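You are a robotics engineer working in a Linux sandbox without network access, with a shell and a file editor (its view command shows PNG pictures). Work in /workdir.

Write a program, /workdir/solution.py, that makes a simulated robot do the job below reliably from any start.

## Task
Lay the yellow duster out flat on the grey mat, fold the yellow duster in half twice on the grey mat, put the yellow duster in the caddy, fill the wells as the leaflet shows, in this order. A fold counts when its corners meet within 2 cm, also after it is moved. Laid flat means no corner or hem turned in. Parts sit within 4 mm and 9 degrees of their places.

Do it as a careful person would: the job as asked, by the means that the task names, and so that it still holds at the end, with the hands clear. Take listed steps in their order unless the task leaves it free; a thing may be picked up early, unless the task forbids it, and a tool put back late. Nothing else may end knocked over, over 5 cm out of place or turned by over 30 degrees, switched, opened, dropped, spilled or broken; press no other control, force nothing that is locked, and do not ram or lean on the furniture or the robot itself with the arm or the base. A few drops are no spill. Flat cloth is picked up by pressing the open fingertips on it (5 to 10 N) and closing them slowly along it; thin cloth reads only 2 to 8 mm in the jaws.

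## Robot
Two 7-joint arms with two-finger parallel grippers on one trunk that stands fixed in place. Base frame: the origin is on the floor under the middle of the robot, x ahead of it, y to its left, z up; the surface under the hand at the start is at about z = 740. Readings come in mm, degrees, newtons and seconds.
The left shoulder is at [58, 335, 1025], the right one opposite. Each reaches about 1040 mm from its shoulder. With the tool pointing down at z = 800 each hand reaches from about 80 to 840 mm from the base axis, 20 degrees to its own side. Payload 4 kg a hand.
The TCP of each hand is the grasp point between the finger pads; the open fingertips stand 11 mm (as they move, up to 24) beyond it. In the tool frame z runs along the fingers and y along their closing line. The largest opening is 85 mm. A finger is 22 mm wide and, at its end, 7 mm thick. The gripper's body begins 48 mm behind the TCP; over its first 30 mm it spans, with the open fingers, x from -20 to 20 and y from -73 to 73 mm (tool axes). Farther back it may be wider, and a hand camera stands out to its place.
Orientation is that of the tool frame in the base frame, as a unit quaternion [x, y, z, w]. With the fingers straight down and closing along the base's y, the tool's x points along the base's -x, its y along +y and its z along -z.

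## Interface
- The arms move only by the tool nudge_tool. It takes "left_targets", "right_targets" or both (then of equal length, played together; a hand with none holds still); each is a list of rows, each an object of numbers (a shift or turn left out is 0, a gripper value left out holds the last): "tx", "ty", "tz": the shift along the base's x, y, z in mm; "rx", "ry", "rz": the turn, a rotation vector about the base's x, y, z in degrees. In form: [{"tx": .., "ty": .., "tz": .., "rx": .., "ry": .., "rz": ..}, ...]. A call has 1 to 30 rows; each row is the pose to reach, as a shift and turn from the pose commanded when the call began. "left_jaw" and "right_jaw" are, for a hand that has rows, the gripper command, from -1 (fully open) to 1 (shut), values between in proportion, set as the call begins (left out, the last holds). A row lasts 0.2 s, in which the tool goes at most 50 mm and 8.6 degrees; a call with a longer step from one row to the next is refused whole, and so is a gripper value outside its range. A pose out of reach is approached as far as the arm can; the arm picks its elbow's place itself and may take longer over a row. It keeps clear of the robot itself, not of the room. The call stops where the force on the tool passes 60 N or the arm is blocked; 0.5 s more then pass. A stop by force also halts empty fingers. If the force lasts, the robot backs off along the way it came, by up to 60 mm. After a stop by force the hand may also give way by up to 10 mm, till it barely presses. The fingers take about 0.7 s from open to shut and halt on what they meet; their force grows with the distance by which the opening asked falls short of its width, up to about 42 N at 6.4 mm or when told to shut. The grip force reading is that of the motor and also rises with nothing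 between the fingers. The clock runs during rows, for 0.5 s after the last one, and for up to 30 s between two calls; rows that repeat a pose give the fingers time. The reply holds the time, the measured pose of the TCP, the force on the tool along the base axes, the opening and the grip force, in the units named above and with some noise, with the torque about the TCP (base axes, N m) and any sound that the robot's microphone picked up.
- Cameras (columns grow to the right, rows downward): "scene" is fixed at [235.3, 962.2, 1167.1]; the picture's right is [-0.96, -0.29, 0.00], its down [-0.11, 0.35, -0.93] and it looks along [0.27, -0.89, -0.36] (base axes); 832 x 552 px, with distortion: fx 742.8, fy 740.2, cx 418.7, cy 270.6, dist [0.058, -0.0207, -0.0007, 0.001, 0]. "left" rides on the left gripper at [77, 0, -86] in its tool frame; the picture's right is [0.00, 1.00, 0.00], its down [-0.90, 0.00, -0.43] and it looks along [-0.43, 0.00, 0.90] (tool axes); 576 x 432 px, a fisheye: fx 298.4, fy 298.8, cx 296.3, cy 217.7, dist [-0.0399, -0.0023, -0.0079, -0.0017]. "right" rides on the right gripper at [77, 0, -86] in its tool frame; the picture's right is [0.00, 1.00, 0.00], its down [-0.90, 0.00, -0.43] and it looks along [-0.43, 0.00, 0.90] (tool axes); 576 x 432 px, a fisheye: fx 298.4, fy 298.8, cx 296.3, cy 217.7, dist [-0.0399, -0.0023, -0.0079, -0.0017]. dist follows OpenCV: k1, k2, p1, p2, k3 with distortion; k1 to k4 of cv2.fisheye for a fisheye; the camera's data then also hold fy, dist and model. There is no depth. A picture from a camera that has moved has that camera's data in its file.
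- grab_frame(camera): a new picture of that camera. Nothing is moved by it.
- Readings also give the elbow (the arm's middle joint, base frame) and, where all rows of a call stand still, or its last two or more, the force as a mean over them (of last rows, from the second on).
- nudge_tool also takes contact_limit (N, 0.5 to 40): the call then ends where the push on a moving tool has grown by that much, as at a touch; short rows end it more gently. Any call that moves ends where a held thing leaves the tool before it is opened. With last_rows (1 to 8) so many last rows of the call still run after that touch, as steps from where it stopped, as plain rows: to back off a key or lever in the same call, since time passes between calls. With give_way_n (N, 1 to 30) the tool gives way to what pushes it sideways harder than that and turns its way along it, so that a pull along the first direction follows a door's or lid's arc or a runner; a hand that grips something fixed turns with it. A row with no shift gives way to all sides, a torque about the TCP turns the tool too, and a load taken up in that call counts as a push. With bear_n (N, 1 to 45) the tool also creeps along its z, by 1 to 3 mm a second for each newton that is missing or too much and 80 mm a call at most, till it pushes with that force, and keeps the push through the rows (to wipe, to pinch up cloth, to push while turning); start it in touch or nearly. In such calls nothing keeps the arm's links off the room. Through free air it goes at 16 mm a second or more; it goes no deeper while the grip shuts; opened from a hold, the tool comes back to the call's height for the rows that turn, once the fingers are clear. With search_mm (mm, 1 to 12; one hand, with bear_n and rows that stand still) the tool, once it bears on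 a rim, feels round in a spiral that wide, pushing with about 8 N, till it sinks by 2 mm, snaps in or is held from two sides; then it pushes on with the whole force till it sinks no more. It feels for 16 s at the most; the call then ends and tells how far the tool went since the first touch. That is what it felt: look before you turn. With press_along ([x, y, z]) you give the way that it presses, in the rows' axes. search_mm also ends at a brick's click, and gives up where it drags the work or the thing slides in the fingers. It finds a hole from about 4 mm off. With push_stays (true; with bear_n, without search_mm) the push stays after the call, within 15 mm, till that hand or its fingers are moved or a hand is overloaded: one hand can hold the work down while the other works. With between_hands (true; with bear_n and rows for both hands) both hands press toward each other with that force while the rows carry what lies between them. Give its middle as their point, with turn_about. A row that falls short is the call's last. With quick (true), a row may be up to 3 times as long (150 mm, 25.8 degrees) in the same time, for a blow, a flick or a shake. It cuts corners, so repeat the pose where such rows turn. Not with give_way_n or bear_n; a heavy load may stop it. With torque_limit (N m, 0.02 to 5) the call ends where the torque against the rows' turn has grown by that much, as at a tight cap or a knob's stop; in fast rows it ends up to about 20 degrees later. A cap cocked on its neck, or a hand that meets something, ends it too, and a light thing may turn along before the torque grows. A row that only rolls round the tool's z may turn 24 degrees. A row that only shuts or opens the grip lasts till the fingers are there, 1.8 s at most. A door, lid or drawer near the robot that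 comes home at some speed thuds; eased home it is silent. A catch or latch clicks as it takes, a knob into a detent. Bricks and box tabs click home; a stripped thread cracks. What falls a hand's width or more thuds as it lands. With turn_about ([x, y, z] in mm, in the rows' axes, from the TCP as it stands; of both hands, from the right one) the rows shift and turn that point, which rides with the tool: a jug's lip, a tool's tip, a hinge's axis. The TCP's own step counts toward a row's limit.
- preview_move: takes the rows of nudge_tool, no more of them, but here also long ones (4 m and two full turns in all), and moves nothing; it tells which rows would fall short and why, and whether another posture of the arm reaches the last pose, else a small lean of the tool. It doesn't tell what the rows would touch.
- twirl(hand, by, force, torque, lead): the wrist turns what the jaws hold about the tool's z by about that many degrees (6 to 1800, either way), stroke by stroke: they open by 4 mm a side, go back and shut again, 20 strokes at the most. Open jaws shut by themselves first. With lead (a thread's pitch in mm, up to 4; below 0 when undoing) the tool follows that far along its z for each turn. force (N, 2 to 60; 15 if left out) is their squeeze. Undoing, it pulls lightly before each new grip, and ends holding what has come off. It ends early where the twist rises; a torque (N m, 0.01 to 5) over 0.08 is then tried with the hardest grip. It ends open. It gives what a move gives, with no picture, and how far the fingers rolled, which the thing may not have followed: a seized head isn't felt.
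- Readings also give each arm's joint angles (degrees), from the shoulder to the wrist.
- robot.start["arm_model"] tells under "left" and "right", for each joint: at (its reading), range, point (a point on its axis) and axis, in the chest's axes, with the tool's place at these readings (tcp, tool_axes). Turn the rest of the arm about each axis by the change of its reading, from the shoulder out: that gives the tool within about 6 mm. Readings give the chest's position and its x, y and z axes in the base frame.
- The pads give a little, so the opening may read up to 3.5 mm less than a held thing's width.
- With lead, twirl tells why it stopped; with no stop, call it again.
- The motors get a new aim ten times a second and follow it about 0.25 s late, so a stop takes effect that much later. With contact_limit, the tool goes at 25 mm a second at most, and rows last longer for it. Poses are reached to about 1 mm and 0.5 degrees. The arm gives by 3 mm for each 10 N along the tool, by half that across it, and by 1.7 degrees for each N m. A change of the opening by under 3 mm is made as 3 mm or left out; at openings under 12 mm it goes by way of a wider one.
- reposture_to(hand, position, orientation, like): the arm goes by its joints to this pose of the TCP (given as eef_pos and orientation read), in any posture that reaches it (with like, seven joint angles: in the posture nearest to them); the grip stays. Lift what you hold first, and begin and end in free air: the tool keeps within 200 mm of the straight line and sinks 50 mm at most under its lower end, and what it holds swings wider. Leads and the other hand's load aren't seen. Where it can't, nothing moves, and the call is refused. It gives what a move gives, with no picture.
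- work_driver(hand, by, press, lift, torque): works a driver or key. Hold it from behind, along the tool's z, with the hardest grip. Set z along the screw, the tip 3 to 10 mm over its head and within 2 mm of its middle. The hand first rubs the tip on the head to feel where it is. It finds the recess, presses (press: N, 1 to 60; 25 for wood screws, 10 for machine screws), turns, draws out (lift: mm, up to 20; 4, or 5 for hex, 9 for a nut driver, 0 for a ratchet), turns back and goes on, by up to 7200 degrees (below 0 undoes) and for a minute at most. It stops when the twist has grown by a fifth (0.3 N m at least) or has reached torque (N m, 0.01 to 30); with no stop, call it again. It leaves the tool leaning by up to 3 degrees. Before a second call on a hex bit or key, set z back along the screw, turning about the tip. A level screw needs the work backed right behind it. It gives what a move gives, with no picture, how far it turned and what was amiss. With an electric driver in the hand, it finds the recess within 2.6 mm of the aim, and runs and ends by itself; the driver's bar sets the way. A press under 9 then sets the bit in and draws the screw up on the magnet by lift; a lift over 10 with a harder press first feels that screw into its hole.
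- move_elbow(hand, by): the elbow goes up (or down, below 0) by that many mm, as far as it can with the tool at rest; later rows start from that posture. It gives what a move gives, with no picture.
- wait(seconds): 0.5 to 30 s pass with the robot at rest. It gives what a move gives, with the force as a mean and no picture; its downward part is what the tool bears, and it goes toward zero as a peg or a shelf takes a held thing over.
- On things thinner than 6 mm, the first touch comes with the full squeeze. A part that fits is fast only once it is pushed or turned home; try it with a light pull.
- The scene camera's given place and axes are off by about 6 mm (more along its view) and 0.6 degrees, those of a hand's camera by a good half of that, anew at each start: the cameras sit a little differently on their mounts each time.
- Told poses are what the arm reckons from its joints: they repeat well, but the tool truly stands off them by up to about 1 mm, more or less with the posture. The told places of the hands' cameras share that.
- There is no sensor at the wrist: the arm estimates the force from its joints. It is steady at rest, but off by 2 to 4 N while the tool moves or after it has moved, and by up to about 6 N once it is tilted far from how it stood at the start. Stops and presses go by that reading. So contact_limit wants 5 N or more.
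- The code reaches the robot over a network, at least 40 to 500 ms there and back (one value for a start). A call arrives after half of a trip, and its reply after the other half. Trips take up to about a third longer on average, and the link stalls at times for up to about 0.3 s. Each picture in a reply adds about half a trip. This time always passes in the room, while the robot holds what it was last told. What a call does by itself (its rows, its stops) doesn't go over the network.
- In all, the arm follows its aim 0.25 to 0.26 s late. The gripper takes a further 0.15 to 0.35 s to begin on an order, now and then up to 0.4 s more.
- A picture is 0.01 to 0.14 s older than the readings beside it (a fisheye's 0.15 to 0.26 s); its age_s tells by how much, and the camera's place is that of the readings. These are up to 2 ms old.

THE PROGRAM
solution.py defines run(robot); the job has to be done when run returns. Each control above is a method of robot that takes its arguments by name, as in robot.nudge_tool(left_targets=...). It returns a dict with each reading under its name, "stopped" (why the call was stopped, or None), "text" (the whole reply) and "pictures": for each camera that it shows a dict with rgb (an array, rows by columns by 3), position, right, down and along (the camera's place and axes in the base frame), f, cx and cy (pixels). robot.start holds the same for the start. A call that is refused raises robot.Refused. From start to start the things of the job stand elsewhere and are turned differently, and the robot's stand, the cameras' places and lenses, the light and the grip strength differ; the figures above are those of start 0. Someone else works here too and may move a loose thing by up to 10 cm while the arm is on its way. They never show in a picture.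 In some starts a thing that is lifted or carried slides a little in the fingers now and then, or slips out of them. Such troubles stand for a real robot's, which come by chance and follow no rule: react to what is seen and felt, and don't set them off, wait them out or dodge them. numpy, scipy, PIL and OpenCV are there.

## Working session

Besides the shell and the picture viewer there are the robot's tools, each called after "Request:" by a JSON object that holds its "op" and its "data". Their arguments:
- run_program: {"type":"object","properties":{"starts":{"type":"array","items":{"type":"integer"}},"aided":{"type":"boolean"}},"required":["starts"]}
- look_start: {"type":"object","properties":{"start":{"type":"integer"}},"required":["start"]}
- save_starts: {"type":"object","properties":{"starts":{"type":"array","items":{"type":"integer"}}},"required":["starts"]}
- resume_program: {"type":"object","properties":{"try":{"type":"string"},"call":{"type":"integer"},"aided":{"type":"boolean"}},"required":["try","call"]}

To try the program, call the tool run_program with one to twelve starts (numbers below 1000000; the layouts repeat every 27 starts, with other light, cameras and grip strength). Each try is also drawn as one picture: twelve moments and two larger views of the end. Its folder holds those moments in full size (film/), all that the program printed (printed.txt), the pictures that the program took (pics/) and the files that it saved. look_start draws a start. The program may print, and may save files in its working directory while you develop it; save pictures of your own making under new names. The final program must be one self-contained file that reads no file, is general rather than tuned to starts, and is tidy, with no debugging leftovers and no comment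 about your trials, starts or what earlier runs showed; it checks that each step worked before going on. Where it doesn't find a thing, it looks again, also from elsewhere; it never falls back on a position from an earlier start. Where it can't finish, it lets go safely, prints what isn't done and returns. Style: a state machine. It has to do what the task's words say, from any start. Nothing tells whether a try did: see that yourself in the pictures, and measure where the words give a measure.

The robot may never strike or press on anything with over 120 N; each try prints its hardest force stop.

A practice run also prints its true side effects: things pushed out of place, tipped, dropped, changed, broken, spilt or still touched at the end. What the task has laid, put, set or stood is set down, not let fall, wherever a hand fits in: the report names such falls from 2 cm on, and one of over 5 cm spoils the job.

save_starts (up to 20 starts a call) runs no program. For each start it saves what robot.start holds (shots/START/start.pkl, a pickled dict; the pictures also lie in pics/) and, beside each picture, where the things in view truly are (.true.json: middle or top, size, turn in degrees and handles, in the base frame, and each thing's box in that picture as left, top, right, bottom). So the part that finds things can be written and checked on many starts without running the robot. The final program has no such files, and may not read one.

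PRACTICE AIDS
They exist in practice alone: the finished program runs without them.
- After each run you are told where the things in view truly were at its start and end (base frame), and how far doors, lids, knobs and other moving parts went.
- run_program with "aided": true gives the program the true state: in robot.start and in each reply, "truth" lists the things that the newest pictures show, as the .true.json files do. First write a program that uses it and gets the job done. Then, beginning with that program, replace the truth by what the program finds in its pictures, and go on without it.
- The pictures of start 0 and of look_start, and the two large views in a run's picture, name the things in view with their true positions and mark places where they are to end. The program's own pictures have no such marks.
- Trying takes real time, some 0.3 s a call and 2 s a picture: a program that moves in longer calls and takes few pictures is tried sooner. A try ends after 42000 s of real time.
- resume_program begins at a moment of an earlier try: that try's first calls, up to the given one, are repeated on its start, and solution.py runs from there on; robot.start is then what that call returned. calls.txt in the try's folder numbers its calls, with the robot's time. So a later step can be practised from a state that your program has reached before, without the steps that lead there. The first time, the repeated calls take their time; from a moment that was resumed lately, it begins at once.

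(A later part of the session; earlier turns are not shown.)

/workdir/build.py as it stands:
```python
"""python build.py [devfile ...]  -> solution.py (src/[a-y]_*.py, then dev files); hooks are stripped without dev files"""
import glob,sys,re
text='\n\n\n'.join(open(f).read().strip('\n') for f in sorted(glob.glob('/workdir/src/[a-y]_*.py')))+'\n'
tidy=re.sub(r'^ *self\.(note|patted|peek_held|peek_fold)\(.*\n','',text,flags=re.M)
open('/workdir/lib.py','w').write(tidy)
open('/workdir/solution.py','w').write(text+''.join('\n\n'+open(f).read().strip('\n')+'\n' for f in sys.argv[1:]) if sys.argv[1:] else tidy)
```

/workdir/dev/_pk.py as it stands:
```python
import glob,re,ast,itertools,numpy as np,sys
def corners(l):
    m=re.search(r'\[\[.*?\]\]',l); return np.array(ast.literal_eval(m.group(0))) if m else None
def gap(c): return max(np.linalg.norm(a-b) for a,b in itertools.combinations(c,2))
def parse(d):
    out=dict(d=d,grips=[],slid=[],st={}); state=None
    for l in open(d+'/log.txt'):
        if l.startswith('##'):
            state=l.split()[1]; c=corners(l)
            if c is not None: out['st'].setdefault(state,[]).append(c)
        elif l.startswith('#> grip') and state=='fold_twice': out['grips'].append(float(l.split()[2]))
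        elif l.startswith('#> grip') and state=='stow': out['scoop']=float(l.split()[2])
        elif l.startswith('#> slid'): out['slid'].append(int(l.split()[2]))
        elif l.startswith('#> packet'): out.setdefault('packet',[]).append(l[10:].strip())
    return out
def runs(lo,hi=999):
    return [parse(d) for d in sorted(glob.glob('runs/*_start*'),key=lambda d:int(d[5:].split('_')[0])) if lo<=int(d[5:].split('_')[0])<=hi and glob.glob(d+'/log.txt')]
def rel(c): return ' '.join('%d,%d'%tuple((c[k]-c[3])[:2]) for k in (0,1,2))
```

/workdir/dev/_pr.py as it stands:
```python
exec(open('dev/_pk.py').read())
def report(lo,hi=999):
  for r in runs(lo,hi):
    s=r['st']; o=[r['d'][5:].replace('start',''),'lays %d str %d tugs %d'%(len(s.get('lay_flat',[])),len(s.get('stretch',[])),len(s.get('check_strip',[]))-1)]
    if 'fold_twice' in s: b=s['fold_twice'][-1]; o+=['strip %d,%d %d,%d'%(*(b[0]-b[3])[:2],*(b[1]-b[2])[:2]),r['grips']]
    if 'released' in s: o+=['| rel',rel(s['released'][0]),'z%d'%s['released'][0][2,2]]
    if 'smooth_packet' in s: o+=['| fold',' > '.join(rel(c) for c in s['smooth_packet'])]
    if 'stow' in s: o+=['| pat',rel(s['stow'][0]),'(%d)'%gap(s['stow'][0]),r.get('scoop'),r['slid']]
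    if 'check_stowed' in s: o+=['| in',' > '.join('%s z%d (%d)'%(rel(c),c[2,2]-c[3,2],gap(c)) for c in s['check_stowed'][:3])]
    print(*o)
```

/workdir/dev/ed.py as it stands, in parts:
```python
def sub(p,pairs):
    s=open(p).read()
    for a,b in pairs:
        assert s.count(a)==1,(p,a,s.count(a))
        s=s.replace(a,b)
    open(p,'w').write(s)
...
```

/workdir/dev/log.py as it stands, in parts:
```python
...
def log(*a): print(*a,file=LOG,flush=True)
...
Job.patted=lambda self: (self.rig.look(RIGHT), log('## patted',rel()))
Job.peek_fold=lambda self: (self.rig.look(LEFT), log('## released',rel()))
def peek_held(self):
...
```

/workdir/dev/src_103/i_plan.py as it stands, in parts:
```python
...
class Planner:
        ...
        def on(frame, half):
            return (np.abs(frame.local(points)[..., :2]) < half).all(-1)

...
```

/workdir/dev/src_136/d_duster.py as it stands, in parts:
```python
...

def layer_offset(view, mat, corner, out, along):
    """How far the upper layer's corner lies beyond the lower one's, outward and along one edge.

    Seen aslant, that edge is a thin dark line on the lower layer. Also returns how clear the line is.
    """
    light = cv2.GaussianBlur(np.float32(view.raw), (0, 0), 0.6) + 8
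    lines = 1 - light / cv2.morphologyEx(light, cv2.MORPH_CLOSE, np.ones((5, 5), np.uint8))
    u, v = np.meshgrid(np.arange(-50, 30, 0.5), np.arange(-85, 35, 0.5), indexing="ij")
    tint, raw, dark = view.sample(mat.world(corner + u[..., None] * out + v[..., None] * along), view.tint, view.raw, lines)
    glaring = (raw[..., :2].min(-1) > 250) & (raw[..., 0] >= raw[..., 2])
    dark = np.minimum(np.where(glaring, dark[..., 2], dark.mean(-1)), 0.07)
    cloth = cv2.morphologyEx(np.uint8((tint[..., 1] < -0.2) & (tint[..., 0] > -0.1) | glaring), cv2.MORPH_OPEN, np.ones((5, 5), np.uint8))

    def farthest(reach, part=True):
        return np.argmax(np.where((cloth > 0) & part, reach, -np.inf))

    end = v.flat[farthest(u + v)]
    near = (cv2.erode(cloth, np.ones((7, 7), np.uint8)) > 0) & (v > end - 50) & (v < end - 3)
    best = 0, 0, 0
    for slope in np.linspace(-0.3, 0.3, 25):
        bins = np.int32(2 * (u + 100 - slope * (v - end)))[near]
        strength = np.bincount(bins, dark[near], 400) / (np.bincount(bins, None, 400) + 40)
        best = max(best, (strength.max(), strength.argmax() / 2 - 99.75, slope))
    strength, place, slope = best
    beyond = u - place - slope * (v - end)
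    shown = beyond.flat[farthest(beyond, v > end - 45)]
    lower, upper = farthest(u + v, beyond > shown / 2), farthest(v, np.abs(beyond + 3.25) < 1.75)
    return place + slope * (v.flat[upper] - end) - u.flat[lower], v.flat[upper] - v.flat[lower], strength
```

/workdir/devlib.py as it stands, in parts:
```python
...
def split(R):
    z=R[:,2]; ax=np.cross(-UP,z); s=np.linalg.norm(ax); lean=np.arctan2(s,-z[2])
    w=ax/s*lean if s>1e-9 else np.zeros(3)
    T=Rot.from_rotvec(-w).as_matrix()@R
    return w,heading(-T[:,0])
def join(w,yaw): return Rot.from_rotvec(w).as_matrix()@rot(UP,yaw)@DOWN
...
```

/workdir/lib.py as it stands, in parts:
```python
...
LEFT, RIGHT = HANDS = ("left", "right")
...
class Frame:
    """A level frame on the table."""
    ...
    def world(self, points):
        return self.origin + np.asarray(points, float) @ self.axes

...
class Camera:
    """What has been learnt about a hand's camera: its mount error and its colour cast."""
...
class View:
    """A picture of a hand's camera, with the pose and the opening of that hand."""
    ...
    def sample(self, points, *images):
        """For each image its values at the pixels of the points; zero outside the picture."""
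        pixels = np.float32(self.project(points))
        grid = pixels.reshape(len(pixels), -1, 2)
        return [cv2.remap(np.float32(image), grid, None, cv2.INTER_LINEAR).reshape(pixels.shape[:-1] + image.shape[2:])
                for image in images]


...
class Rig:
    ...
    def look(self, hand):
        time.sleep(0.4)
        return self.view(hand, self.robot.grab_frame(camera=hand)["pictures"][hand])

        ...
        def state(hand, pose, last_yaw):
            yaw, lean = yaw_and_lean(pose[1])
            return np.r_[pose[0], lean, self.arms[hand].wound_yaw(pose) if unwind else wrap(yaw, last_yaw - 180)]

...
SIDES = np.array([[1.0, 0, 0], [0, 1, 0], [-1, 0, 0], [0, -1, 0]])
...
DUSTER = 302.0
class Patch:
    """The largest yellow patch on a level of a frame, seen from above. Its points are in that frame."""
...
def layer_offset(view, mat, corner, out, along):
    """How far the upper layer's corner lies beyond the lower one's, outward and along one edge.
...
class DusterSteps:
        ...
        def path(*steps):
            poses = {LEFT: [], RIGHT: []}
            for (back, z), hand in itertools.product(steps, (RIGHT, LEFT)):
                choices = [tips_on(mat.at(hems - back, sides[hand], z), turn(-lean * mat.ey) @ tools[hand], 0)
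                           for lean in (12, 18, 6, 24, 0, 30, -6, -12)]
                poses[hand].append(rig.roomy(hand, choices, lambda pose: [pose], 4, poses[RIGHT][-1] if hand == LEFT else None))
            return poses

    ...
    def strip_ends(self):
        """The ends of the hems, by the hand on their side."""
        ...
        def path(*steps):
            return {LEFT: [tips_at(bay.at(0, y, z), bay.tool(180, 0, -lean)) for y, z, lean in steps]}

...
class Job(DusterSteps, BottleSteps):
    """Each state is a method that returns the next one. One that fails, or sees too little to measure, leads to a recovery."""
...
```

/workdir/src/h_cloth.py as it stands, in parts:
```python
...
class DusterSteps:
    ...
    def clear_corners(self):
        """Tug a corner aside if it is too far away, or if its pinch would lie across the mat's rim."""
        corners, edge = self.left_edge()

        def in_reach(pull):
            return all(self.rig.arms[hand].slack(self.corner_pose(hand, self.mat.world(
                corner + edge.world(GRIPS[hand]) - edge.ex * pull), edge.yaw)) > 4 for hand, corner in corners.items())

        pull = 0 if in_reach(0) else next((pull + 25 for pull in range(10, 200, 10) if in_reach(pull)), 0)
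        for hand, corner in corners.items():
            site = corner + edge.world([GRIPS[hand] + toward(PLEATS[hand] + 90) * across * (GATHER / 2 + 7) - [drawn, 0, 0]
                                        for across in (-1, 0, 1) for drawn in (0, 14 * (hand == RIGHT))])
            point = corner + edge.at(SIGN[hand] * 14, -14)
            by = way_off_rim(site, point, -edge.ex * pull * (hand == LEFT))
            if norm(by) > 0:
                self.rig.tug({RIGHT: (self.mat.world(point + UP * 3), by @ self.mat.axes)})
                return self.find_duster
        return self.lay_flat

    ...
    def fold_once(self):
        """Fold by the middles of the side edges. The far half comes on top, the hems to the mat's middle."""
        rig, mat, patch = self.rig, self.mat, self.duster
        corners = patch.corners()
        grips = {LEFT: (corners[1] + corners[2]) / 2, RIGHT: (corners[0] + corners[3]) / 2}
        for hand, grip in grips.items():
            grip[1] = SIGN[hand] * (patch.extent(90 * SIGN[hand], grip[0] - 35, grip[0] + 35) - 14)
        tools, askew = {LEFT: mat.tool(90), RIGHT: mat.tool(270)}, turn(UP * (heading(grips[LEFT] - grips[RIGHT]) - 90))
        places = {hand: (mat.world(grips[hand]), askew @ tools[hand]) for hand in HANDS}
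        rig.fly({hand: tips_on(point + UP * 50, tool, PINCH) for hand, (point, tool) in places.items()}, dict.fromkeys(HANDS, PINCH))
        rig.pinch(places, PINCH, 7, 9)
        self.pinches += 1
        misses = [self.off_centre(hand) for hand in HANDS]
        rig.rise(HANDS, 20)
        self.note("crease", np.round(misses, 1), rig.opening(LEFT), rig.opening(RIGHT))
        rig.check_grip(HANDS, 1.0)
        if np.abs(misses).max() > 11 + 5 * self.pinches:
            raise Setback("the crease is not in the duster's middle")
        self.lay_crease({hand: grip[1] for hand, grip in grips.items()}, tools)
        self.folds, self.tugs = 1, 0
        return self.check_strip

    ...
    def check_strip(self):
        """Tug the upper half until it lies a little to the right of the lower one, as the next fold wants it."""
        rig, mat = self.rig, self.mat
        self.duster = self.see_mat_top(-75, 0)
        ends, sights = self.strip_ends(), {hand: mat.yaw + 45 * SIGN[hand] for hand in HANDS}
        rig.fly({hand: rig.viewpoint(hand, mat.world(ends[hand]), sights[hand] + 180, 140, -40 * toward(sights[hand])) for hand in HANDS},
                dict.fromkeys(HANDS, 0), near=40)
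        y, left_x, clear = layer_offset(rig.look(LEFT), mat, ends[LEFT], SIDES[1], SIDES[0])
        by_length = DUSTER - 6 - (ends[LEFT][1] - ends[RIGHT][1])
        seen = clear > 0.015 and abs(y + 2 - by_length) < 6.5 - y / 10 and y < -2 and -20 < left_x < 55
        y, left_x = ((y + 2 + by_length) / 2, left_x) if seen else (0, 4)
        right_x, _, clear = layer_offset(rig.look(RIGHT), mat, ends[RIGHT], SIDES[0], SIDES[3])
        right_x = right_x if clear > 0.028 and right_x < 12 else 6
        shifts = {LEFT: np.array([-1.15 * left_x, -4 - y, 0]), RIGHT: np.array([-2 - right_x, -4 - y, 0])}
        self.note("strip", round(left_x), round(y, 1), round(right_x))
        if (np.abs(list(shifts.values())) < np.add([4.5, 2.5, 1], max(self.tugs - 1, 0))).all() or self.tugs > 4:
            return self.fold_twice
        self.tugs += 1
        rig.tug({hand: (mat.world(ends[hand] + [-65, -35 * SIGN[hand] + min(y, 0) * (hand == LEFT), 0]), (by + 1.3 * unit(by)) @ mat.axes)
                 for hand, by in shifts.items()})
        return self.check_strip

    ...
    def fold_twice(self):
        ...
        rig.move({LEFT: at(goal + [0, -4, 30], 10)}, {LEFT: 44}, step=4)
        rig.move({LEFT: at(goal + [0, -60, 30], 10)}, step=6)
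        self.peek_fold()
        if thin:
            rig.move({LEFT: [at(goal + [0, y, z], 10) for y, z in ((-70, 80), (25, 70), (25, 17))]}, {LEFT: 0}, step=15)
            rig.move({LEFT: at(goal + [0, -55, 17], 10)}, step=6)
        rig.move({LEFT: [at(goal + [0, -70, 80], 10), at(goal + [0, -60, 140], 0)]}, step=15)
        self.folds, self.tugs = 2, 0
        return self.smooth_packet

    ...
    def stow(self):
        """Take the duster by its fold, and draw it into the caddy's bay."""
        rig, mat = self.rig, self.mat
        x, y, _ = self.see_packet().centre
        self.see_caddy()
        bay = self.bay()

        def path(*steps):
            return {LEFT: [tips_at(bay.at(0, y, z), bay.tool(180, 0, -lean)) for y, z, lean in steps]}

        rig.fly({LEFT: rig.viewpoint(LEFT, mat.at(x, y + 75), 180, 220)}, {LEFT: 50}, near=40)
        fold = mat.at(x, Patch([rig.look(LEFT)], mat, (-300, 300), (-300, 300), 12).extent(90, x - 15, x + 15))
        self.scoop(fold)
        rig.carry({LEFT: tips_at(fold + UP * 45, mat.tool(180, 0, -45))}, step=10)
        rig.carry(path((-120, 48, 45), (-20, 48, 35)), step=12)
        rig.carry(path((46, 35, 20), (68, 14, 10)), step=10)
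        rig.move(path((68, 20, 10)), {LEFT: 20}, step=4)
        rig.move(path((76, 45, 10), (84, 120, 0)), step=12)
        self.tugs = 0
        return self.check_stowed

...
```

View /workdir/v/a.png

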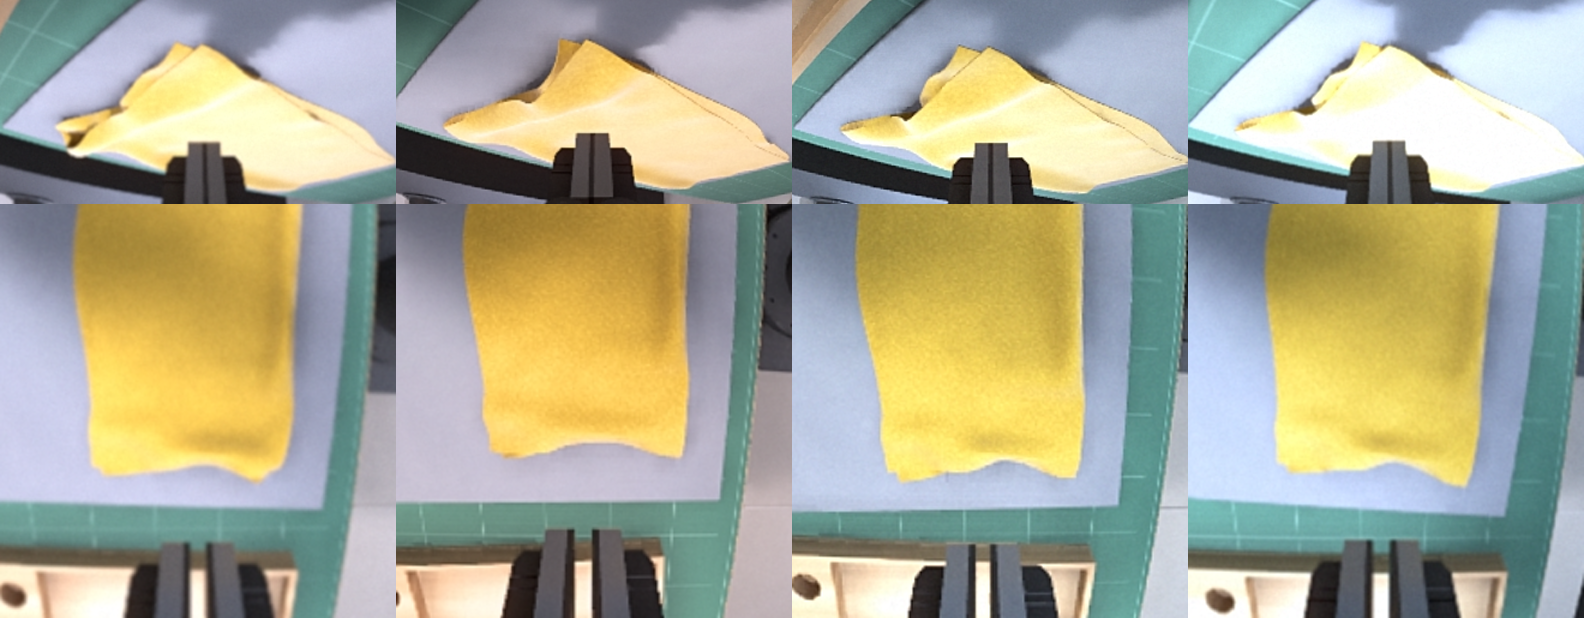

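```bash
cd /workdir; mkdir -p dev/src_138; cp src/*.py dev/src_138/; cp dev/src_136/*.py src/; cat > dev/_om.py <<'E'
exec(open('dev/_pk.py').read())
def onmat(lo,hi=999):
  G=[]
  for r in runs(lo,hi):
    s=r['st']
    if 'check_stowed' not in s: print(r['d'][5:],'no stow',r['grips']); continue
    b=s['fold_twice'][0]; on=s.get('released',[])+s['smooth_packet']+s['stow']; e=s['check_stowed'][-1]; p=s['stow'][0]
    G.append((min(gap(c) for c in on),gap(p),gap(e)))
    print(r['d'][5:].replace('start',''),'L%d/%d T%d'%(len(s['lay_flat']),len(s['stretch']),len(s['check_strip'])-1),'hems %d %d'%((b[1]-b[0])[1],(b[2]-b[3])[1]),'strip %d,%d %d,%d'%(*(b[0]-b[3])[:2],*(b[1]-b[2])[:2]),r['grips'],'| rel',rel(on[0]),'| pat',rel(p),'z%d'%(p[2,2]-p[3,2]),'| end',rel(e),'| best %.0f pat %.0f end %.0f'%G[-1])
  print(np.mean(G,0).round(1),np.max(G,0).round(1))
E
python -c "exec(open('dev/_om.py').read()); onmat(135,135)"
```

```text
135_792 L1/2 T0 hems 301 294 strip 2,-13 5,-6 [2.7] | rel 2,-15 4,-14 -1,-8 | pat 2,-15 4,-15 -2,-12 z9 | end 4,-9 3,-5 -2,-3 | best 15 pat 16 end 12
135_786 L1/2 T1 hems 301 292 strip -4,-15 1,-6 [3.5] | rel -2,-19 3,-11 2,-4 | pat -3,-21 4,-13 1,-10 z11 | end 1,-12 6,-2 3,0 | best 21 pat 21 end 15
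135_784 L4/22 T1 hems 299 294 strip -2,-10 0,-5 [3.2] | rel -2,-14 5,-5 3,3 | pat -2,-14 4,-6 2,-2 z12 | end 2,-7 8,0 6,3 | best 19 pat 19 end 13
135_791 L1/2 T1 hems 301 292 strip 1,-12 0,-3 [4.0] | rel 1,-15 2,-9 2,2 | pat 0,-17 1,-13 1,-5 z10 | end 6,-9 6,-4 5,3 | best 17 pat 17 end 15
135_790 L1/2 T0 hems 302 295 strip 2,-13 4,-6 [6.6] | rel 1,-14 -13,-9 -11,1 | pat 1,-15 -13,-14 -11,-6 z8 | end 4,-12 -7,-10 -6,-3 | best 19 pat 19 end 15
135_start789 no stow []
135_783 L1/2 T1 hems 301 295 strip -1,-9 -1,-3 [3.2] | rel 1,-13 1,-11 2,1 | pat 0,-15 0,-15 2,-2 z4 | end 2,-11 1,-6 2,3 | best 15 pat 15 end 15
135_785 L1/2 T1 hems 299 295 strip -2,-10 3,-6 [3.2] | rel 0,-13 3,-9 -2,-1 | pat -1,-13 2,-9 -3,-8 z7 | end 3,-9 3,-3 -1,-2 | best 13 pat 13 end 10
135_787 L1/4 T1 hems 302 293 strip 1,-11 0,-2 [3.5] | rel 2,-14 4,-10 2,-1 | pat 2,-14 4,-11 1,-7 z10 | end 5,-8 5,-2 2,0 | best 14 pat 14 end 12
135_782 L1/2 T1 hems 300 294 strip -2,-10 2,-4 [3.3] | rel -1,-14 1,-8 1,1 | pat -1,-14 2,-12 0,-8 z11 | end 2,-9 3,-3 1,0 | best 14 pat 14 end 13
135_793 L1/2 T0 hems 301 291 strip 4,-13 2,-3 [3.6] | rel 4,-15 6,-10 2,-1 | pat 4,-15 12,-13 2,-17 z13 | end 7,-14 18,-6 14,-3 | best 21 pat 21 end 19
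135_788 L3/16 T2 hems 297 294 strip 1,-5 1,-2 [3.6] | rel 2,-6 0,-4 -2,2 | pat 3,-6 -1,-7 -1,-2 z9 | end 4,-3 2,2 1,3 | best 9 pat 9 end 8
[16.2 16.2 13.3] [21.5 21.5 19. ]
```

```bash
cd /workdir; python - <<'E'
exec(open('dev/_pk.py').read())
for d in sorted(glob.glob('runs/13[58]_start*')):
    out=[];c=None
    for l in open(d+'/log.txt'):
        if l.startswith('## check_strip'): c=corners(l)
        if l.startswith('#> strip'): out.append('true L%d R%d est %s'%((c[1]-c[2])[1],(c[0]-c[3])[1],l.split()[3]))
        if l.startswith('## fold_twice'): break
    print(d[5:],' > '.join(out))
E
```

```text
135_start782 true L-2 R-7 est -2.2 > true L-4 R-10 est -5.4
135_start783 true L0 R-7 est -1.9 > true L-3 R-9 est -4.4
135_start784 true L-6 R-11 est -7.4 > true L-5 R-10 est -6.4
135_start785 true L-3 R-6 est -3.6 > true L-6 R-10 est -5.2
135_start786 true L-9 R-16 est -8.1 > true L-6 R-15 est -6.6
135_start787 true L-8 R-17 est -8.9 > true L-2 R-11 est -4.9
135_start788 true L-12 R-14 est -13.6 > true L-6 R-8 est -7.6 > true L-2 R-5 est -5.2
135_start789 
135_start790 true L-6 R-13 est -6.8
135_start791 true L-6 R-15 est -7.5 > true L-3 R-12 est -4.1
135_start792 true L-6 R-13 est -6.6
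135_start793 true L-3 R-13 est -3.1
138_start806 true L-3 R-7 est -5.2 > true L-4 R-8 est -5.7
138_start807 true L-3 R-9 est -4.8 > true L-4 R-9 est -5.6
138_start808 true L-11 R-16 est -10.6 > true L-5 R-9 est -4.4
138_start809 true L-12 R-13 est -9.5 > true L-5 R-6 est -5.1
138_start810 true L-4 R-10 est -4.7 > true L-3 R-8 est -3.1
138_start811 true L-6 R-8 est -5.3 > true L-6 R-8 est -6.2
138_start812 true L-4 R-8 est -4.1 > true L-6 R-11 est -6.1
138_start813 true L-6 R-15 est 0 > true L-11 R-21 est 0 > true L-13 R-22 est 0 > true L-15 R-23 est -14.9 > true L-5 R-14 est 0
138_start814 true L-11 R-17 est -10.4 > true L-4 R-10 est -5.1
138_start815 true L-8 R-15 est -8.0 > true L-6 R-12 est -5.9
138_start816 true L-3 R-7 est -2.5 > true L-5 R-7 est -5.3
138_start817 true L-4 R-5 est -4.6 > true L-6 R-6 est -6.4
```

```bash
cd /workdir; cat dev/_sv2.py
```

```text
import pickle,cv2,numpy as np,re,glob
def look_after(d,tag,nth=0):
    L=open(d+'/log.txt').read().split('\n'); st=None; out=[]
    for i,l in enumerate(L):
        if l.startswith('## ') and not l.startswith('## released'): st=l.split()[1]
        if st=='fold_twice' and l.startswith(tag): out.append(int(L[i-1].split()[0]))
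    return out[nth]
def img(d,n,h='l'):
    p=pickle.load(open('%s/view%03d%s.pkl'%(d,n,h),'rb'))['picture']; return cv2.imdecode(p['rgb'],1)[...,::-1].copy()
def sheet(ds,tag,box,cols,scale,out='v/a.png'):
    ims=[]
    for d in ds:
        d='runs/'+d.replace('_','_start'); im=img(d,look_after(d,tag))[box[1]:box[3],box[0]:box[2]]
        im=cv2.resize(im,None,fx=scale,fy=scale,interpolation=cv2.INTER_CUBIC); cv2.putText(im,d[5:],(4,16),0,0.5,(0,0,255),1); ims.append(im)
    while len(ims)%cols: ims.append(ims[0]*0)
    cv2.imwrite(out,np.vstack([np.hstack(ims[i:i+cols]) for i in range(0,len(ims),cols)]))
def steps(ds,box=(196,130,396,300),scale=1.25,most=8):
    rows=[]
    for d in ds:
        d='runs/'+d.replace('_','_start'); L=open(d+'/log.txt').read().split('\n')
        i=[i for i,l in enumerate(L) if l.startswith('## fold_twice')][0]
        ns=[int(l.split()[0]) for l in L[i:] if ' look left' in l][1:1+most]
        ims=[cv2.resize(img(d,n)[box[1]:box[3],box[0]:box[2]],None,fx=scale,fy=scale,interpolation=cv2.INTER_CUBIC) for n in ns]
        for im,n in zip(ims,ns): cv2.putText(im,d[5:8]+' %d'%n,(4,16),0,0.5,(0,0,255),1)
        while len(ims)<most: ims.append(ims[0]*0)
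        rows.append(np.hstack(ims))
    cv2.imwrite('v/a.png',np.vstack(rows))
```

```bash
cd /workdir; python build.py; cat > dev/_st.py <<'E'
exec(open('dev/_pk.py').read())
import pickle,cv2,os,lib
from lib import *
def load(d,n,h):
    v=pickle.load(open('%s/view%03d%s.pkl'%(d,n,h),'rb')); p=dict(v['picture']); p['rgb']=cv2.imdecode(p['rgb'],1)
    c=Camera(); c.mount,c.gains=v['mount'],v['gains']; return View(p,c,v['pose'],v['opening'])
def strips(lo,hi):
    out=[]
    for d in sorted(glob.glob('runs/*_start*')):
        n=int(d[5:].split('_')[0])
        if not lo<=n<=hi or not os.path.exists(d+'/state.pkl') or not os.path.exists(d+'/log.txt'): continue
        mat=Frame(*pickle.load(open(d+'/state.pkl','rb'))['mat']); c=None
        for l in open(d+'/log.txt'):
            if l.startswith('## check_strip'): c=corners(l); looks=[]
            m=re.match(r'(\d+) look (\w)',l)
            if m and c is not None: looks.append((int(m.group(1)),m.group(2)))
            if l.startswith('#> strip') and c is not None:
                V=[load(d,*k) for k in looks]
                j=Job.__new__(Job); j.duster=Patch(V[:-2],mat,(-300,300),(-300,300)); e=j.strip_ends()
                y,x,cl=layer_offset(V[-2],mat,e[LEFT],SIDES[1],SIDES[0]); bl=DUSTER-6-(e[LEFT][1]-e[RIGHT][1])
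                out.append(dict(d=d[5:],n=looks[-2][0],L=(c[1]-c[2])[1],R=(c[0]-c[3])[1],X=(c[1]-c[2])[0],y=y,x=x,clear=cl,bl=bl,tot=(c[2]-c[0])[1],c=c,e=e))
            if l.startswith('## fold_twice'): break
    return out
E
python - <<'E'
exec(open('dev/_st.py').read())
S=strips(125,138); pickle.dump(S,open('dev/strips.pkl','wb'))
S=[s for s in S if abs(s['L'])<25 and abs(s['X'])<25]
L,R,bl,y,cl,x=(np.array([s[k] for s in S],float) for k in ('L','R','bl','y','clear','x'))
seen=(cl>0.015)&(abs(y+2-bl)<6.5-y/10)&(y<-2)&(x>-20)&(x<55)
print(len(S),'seen',seen.sum())
print('bl-L',(bl-L).mean().round(1),(bl-L).std().round(1),'bl-R',(bl-R).mean().round(1),(bl-R).std().round(1))
k=L<0; print('L<0: bl-L',(bl-L)[k].mean().round(1),(bl-L)[k].std().round(1),'bl-R',(bl-R)[k].mean().round(1),(bl-R)[k].std().round(1))
print('y+2-L seen',(y+2-L)[seen].mean().round(1),(y+2-L)[seen].std().round(1))
for s,k in zip(S,seen):
    if not k: print(s['d'],s['n'],'L',s['L'],'R',s['R'],'X',s['X'],'| y %.1f x %.0f cl %.3f bl %.1f'%(s['y'],s['x'],s['clear'],s['bl']))
E
```

```text
179 seen 166
bl-L -0.0 6.2 bl-R 7.4 11.5
L<0: bl-L 0.3 6.3 bl-R 6.7 9.9
y+2-L seen -0.7 1.5
125_start724 229 L -20 R -42 X 24 | y -15.2 x 24 cl 0.040 bl 31.9
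125_start724 245 L -24 R -49 X 21 | y -19.2 x 20 cl 0.042 bl 36.0
125_start733 131 L 8 R -42 X 2 | y -21.6 x -2 cl 0.009 bl 2.0
125_start733 146 L 5 R -49 X -1 | y -21.4 x -5 cl 0.009 bl 0.0
126_start737 327 L -3 R -10 X -2 | y 0.2 x 35 cl 0.022 bl -4.0
126_start740 316 L 2 R -2 X 2 | y -20.1 x -2 cl 0.007 bl -2.0
126_start741 414 L 2 R -5 X 0 | y -0.3 x 40 cl 0.030 bl -3.0
129_start766 118 L -3 R -4 X 0 | y -15.5 x -1 cl 0.017 bl -3.0
129_start766 133 L 5 R 5 X -2 | y -69.5 x -82 cl 0.008 bl -5.0
138_start813 104 L -6 R -15 X 3 | y -36.7 x 4 cl 0.042 bl -7.3
138_start813 119 L -11 R -21 X 0 | y -37.6 x 14 cl 0.046 bl -14.0
138_start813 134 L -13 R -22 X 1 | y -26.1 x 6 cl 0.039 bl -14.0
138_start813 164 L -5 R -14 X 0 | y -20.4 x 10 cl 0.017 bl -6.0
```

```bash
cd /workdir; python - <<'E'
exec(open('dev/ed.py').read())
sub('src/d_duster.py',[
('def layer_offset(view, mat, corner, out, along):','def layer_offset(view, mat, corner, out, along, least=-50.0):'),
('''    Seen aslant, that edge is a thin dark line on the lower layer. Also returns how clear the line is.
''','''    Seen aslant, that edge is a thin dark line on the lower layer; lines farther in than the least offset are wrinkles.
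    Also returns how clear the line is.
'''),
('''(np.bincount(bins, None, 400) + 40)
''','''(np.bincount(bins, None, 400) + 40)
        strength[:int(2 * (least + 100))] = 0
'''),
])
sub('src/h_cloth.py',[
('''        y, left_x, clear = layer_offset(rig.look(LEFT), mat, ends[LEFT], SIDES[1], SIDES[0])
        by_length = DUSTER - 6 - (ends[LEFT][1] - ends[RIGHT][1])
''','''        by_length = DUSTER - 6 - (ends[LEFT][1] - ends[RIGHT][1])
        y, left_x, clear = layer_offset(rig.look(LEFT), mat, ends[LEFT], SIDES[1], SIDES[0], 1.2 * min(by_length, 0) - 10)
'''),
])
E
python build.py; sed -i "s/y,x,cl=layer_offset(V\[-2\],mat,e\[LEFT\],SIDES\[1\],SIDES\[0\]); bl=DUSTER-6-(e\[LEFT\]\[1\]-e\[RIGHT\]\[1\])/bl=DUSTER-6-(e[LEFT][1]-e[RIGHT][1]); y,x,cl=layer_offset(V[-2],mat,e[LEFT],SIDES[1],SIDES[0],1.2*min(bl,0)-10)/" dev/_st.py; python - <<'E'
exec(open('dev/_st.py').read())
S0=pickle.load(open('dev/strips.pkl','rb'))
S=strips(125,138)
def seen(s): return s['clear']>0.015 and abs(s['y']+2-s['bl'])<6.5-s['y']/10 and s['y']<-2 and -20<s['x']<55
print(len(S),sum(map(seen,S)),sum(map(seen,S0)))
for s,o in zip(S,S0):
    if abs(s['y']-o['y'])>0.6 or abs(s['x']-o['x'])>1: print(s['d'],s['n'],'L',s['L'],'X',s['X'],'| old y %.1f x %.0f %s | new y %.1f x %.0f cl %.3f bl %.1f %s'%(o['y'],o['x'],seen(o),s['y'],s['x'],s['clear'],s['bl'],seen(s)))
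E
```

```text
189 170 170
125_start724 229 L -20 X 24 | old y -15.2 x 24 False | new y -13.3 x 22 cl 0.038 bl 31.9 False
125_start724 245 L -24 X 21 | old y -19.2 x 20 False | new y -13.6 x 3 cl 0.018 bl 36.0 False
125_start724 260 L -29 X 17 | old y -25.6 x 16 False | new y -11.0 x 2 cl 0.008 bl 36.0 False
125_start724 275 L -35 X 14 | old y -33.5 x 12 False | new y -1.8 x 0 cl 0.002 bl 36.0 False
125_start733 131 L 8 X 2 | old y -21.6 x -2 False | new y -5.8 x 16 cl 0.004 bl 2.0 False
125_start733 146 L 5 X -1 | old y -21.4 x -5 False | new y -3.8 x 20 cl 0.005 bl 0.0 False
125_start733 207 L -5 X 3 | old y -8.7 x -0 True | new y -6.7 x -0 cl 0.029 bl -2.1 True
126_start740 316 L 2 X 2 | old y -20.1 x -2 False | new y -10.8 x -0 cl 0.004 bl -2.0 False
129_start766 133 L 5 X -2 | old y -69.5 x -82 False | new y -10.5 x -2 cl 0.006 bl -5.0 False
137_start801 13 L -6 X 32 | old y -17.9 x 16 False | new y -0.8 x 5 cl 0.014 bl -2.0 False
```

```bash
cd /workdir; python - <<'E'
exec(open('dev/_st.py').read())
d='runs/138_start813'; mat=Frame(*pickle.load(open(d+'/state.pkl','rb'))['mat'])
S=[s for s in strips(138,138) if s['d'].endswith('813')]
ims=[]
for s in S[:3]:
    v=load(d,s['n'],'l'); u,w=np.meshgrid(np.arange(-50,30,0.25),np.arange(-85,35,0.25),indexing='ij')
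    raw,tint=v.sample(mat.world(s['e'][LEFT]+u[...,None]*SIDES[1]+w[...,None]*SIDES[0]),v.raw,v.tint)
    glaring=(raw[...,:2].min(-1)>250)&(raw[...,0]>=raw[...,2]); cloth=(tint[...,1]<-0.2)&(tint[...,0]>-0.1)|glaring
    ims.append(np.vstack([np.uint8(raw[...,::-1]),np.uint8(cloth[...,None]*[255,255,255])]))
    print(raw[300,460],raw[100,100],tint[300,460],tint[100,100])
cv2.imwrite('v/a.png',np.hstack(ims))
E
```

```text
[205.21875 213.      236.32812] [255.      255.      254.41992] [-0.05222353  0.13759582] [-0.01488694  0.03499372]
[186.65625 195.20117 217.23242] [255. 255. 255.] [-0.05427416  0.13861516] [-0.01451415  0.03633429]
[185.57422 193.72656 215.8789 ] [255. 255. 255.] [-0.05615786  0.14050126] [-0.01522572  0.03597429]
```

View /workdir/v/a.png

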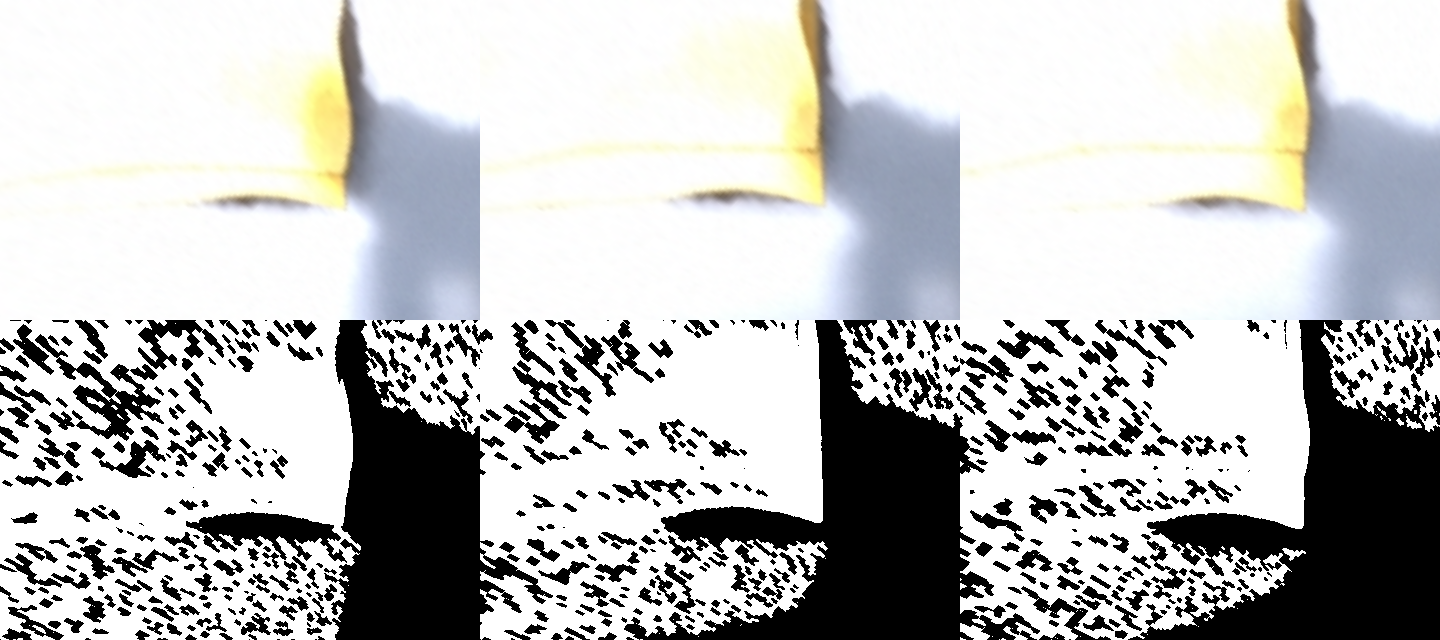

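```bash
cd /workdir; cp dev/src_136/*.py src/; python - <<'E'
exec(open('dev/ed.py').read())
sub('src/d_duster.py',[
('''    cloth = cv2.morphologyEx(np.uint8((tint[..., 1] < -0.2) & (tint[..., 0] > -0.1) | glaring), cv2.MORPH_OPEN, np.ones((5, 5), np.uint8))
''','''    cloth = (tint[..., 1] < -0.2) & (tint[..., 0] > -0.1) | glaring & ((raw[..., 2] < 245) | (np.maximum(u, v) < -1))
    cloth = cv2.morphologyEx(np.uint8(cloth), cv2.MORPH_OPEN, np.ones((5, 5), np.uint8))
'''),
])
E
python build.py; sed -i "s/,1.2\*min(bl,0)-10)/)/" dev/_st.py; python - <<'E'
exec(open('dev/_st.py').read())
S0=pickle.load(open('dev/strips.pkl','rb'))
S=strips(125,138)
def seen(s): return s['clear']>0.015 and abs(s['y']+2-s['bl'])<6.5-s['y']/10 and s['y']<-2 and -20<s['x']<55
print(len(S),sum(map(seen,S)),sum(map(seen,S0)))
for s,o in zip(S,S0):
    if abs(s['y']-o['y'])>0.6 or abs(s['x']-o['x'])>1: print(s['d'],s['n'],'L',s['L'],'X',s['X'],'| old y %.1f x %.0f %s | new y %.1f x %.0f cl %.3f bl %.1f %s'%(o['y'],o['x'],seen(o),s['y'],s['x'],s['clear'],s['bl'],seen(s)))
E
```

```text
189 174 170
138_start813 104 L -6 X 3 | old y -36.7 x 4 False | new y -7.2 x 2 cl 0.041 bl -7.3 True
138_start813 119 L -11 X 0 | old y -37.6 x 14 False | new y -12.3 x -0 cl 0.043 bl -14.0 True
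138_start813 134 L -13 X 1 | old y -26.1 x 6 False | new y -13.2 x 2 cl 0.039 bl -14.0 True
138_start813 164 L -5 X 0 | old y -20.4 x 10 False | new y -6.8 x 0 cl 0.038 bl -6.0 True
```

```bash
cd /workdir; python - <<'E'
exec(open('dev/_st.py').read())
old={}; exec(open('dev/solution_136.py').read(),old)
S=strips(125,138); n=0; err=[]
for s in S:
    d='runs/'+s['d']; mat=Frame(*pickle.load(open(d+'/state.pkl','rb'))['mat']); v=load(d,s['n']+1,'r')
    a=layer_offset(v,mat,s['e'][RIGHT],SIDES[0],SIDES[3]); b=old['layer_offset'](v,mat,s['e'][RIGHT],SIDES[0],SIDES[3]); t=(s['c'][0]-s['c'][3])
    if abs(a[0]-b[0])>0.6: print(s['d'],s['n'],t[:2],np.round(b,3),np.round(a,3))
    if a[2]>0.028 and a[0]<12: err.append((a[0]-t[0],a[1]+t[1]))
err=np.array(err); print(len(err),np.median(err,0),np.percentile(np.abs(err-np.median(err,0)),[50,80,95],axis=0).round(1).T)
E
python - <<'E'
exec(open('dev/ed.py').read())
sub('src/h_cloth.py',[
('shifts = {LEFT: np.array([-1.15 * left_x, -4 - y, 0]), RIGHT: np.array([-2 - right_x, -4 - y, 0])}','shifts = {LEFT: np.array([-1.15 * left_x, -3.3 - y, 0]), RIGHT: np.array([-2 - right_x, -3.3 - y, 0])}'),
('np.add([4.5, 2.5, 1]','np.add([4.5, 2.3, 1]'),
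])
E
python build.py dev/log.py dev/x9.py
```

```text
130 [-0.75 10.25] [[ 1.   2.   3. ]
 [ 5.   9.2 13. ]]
```

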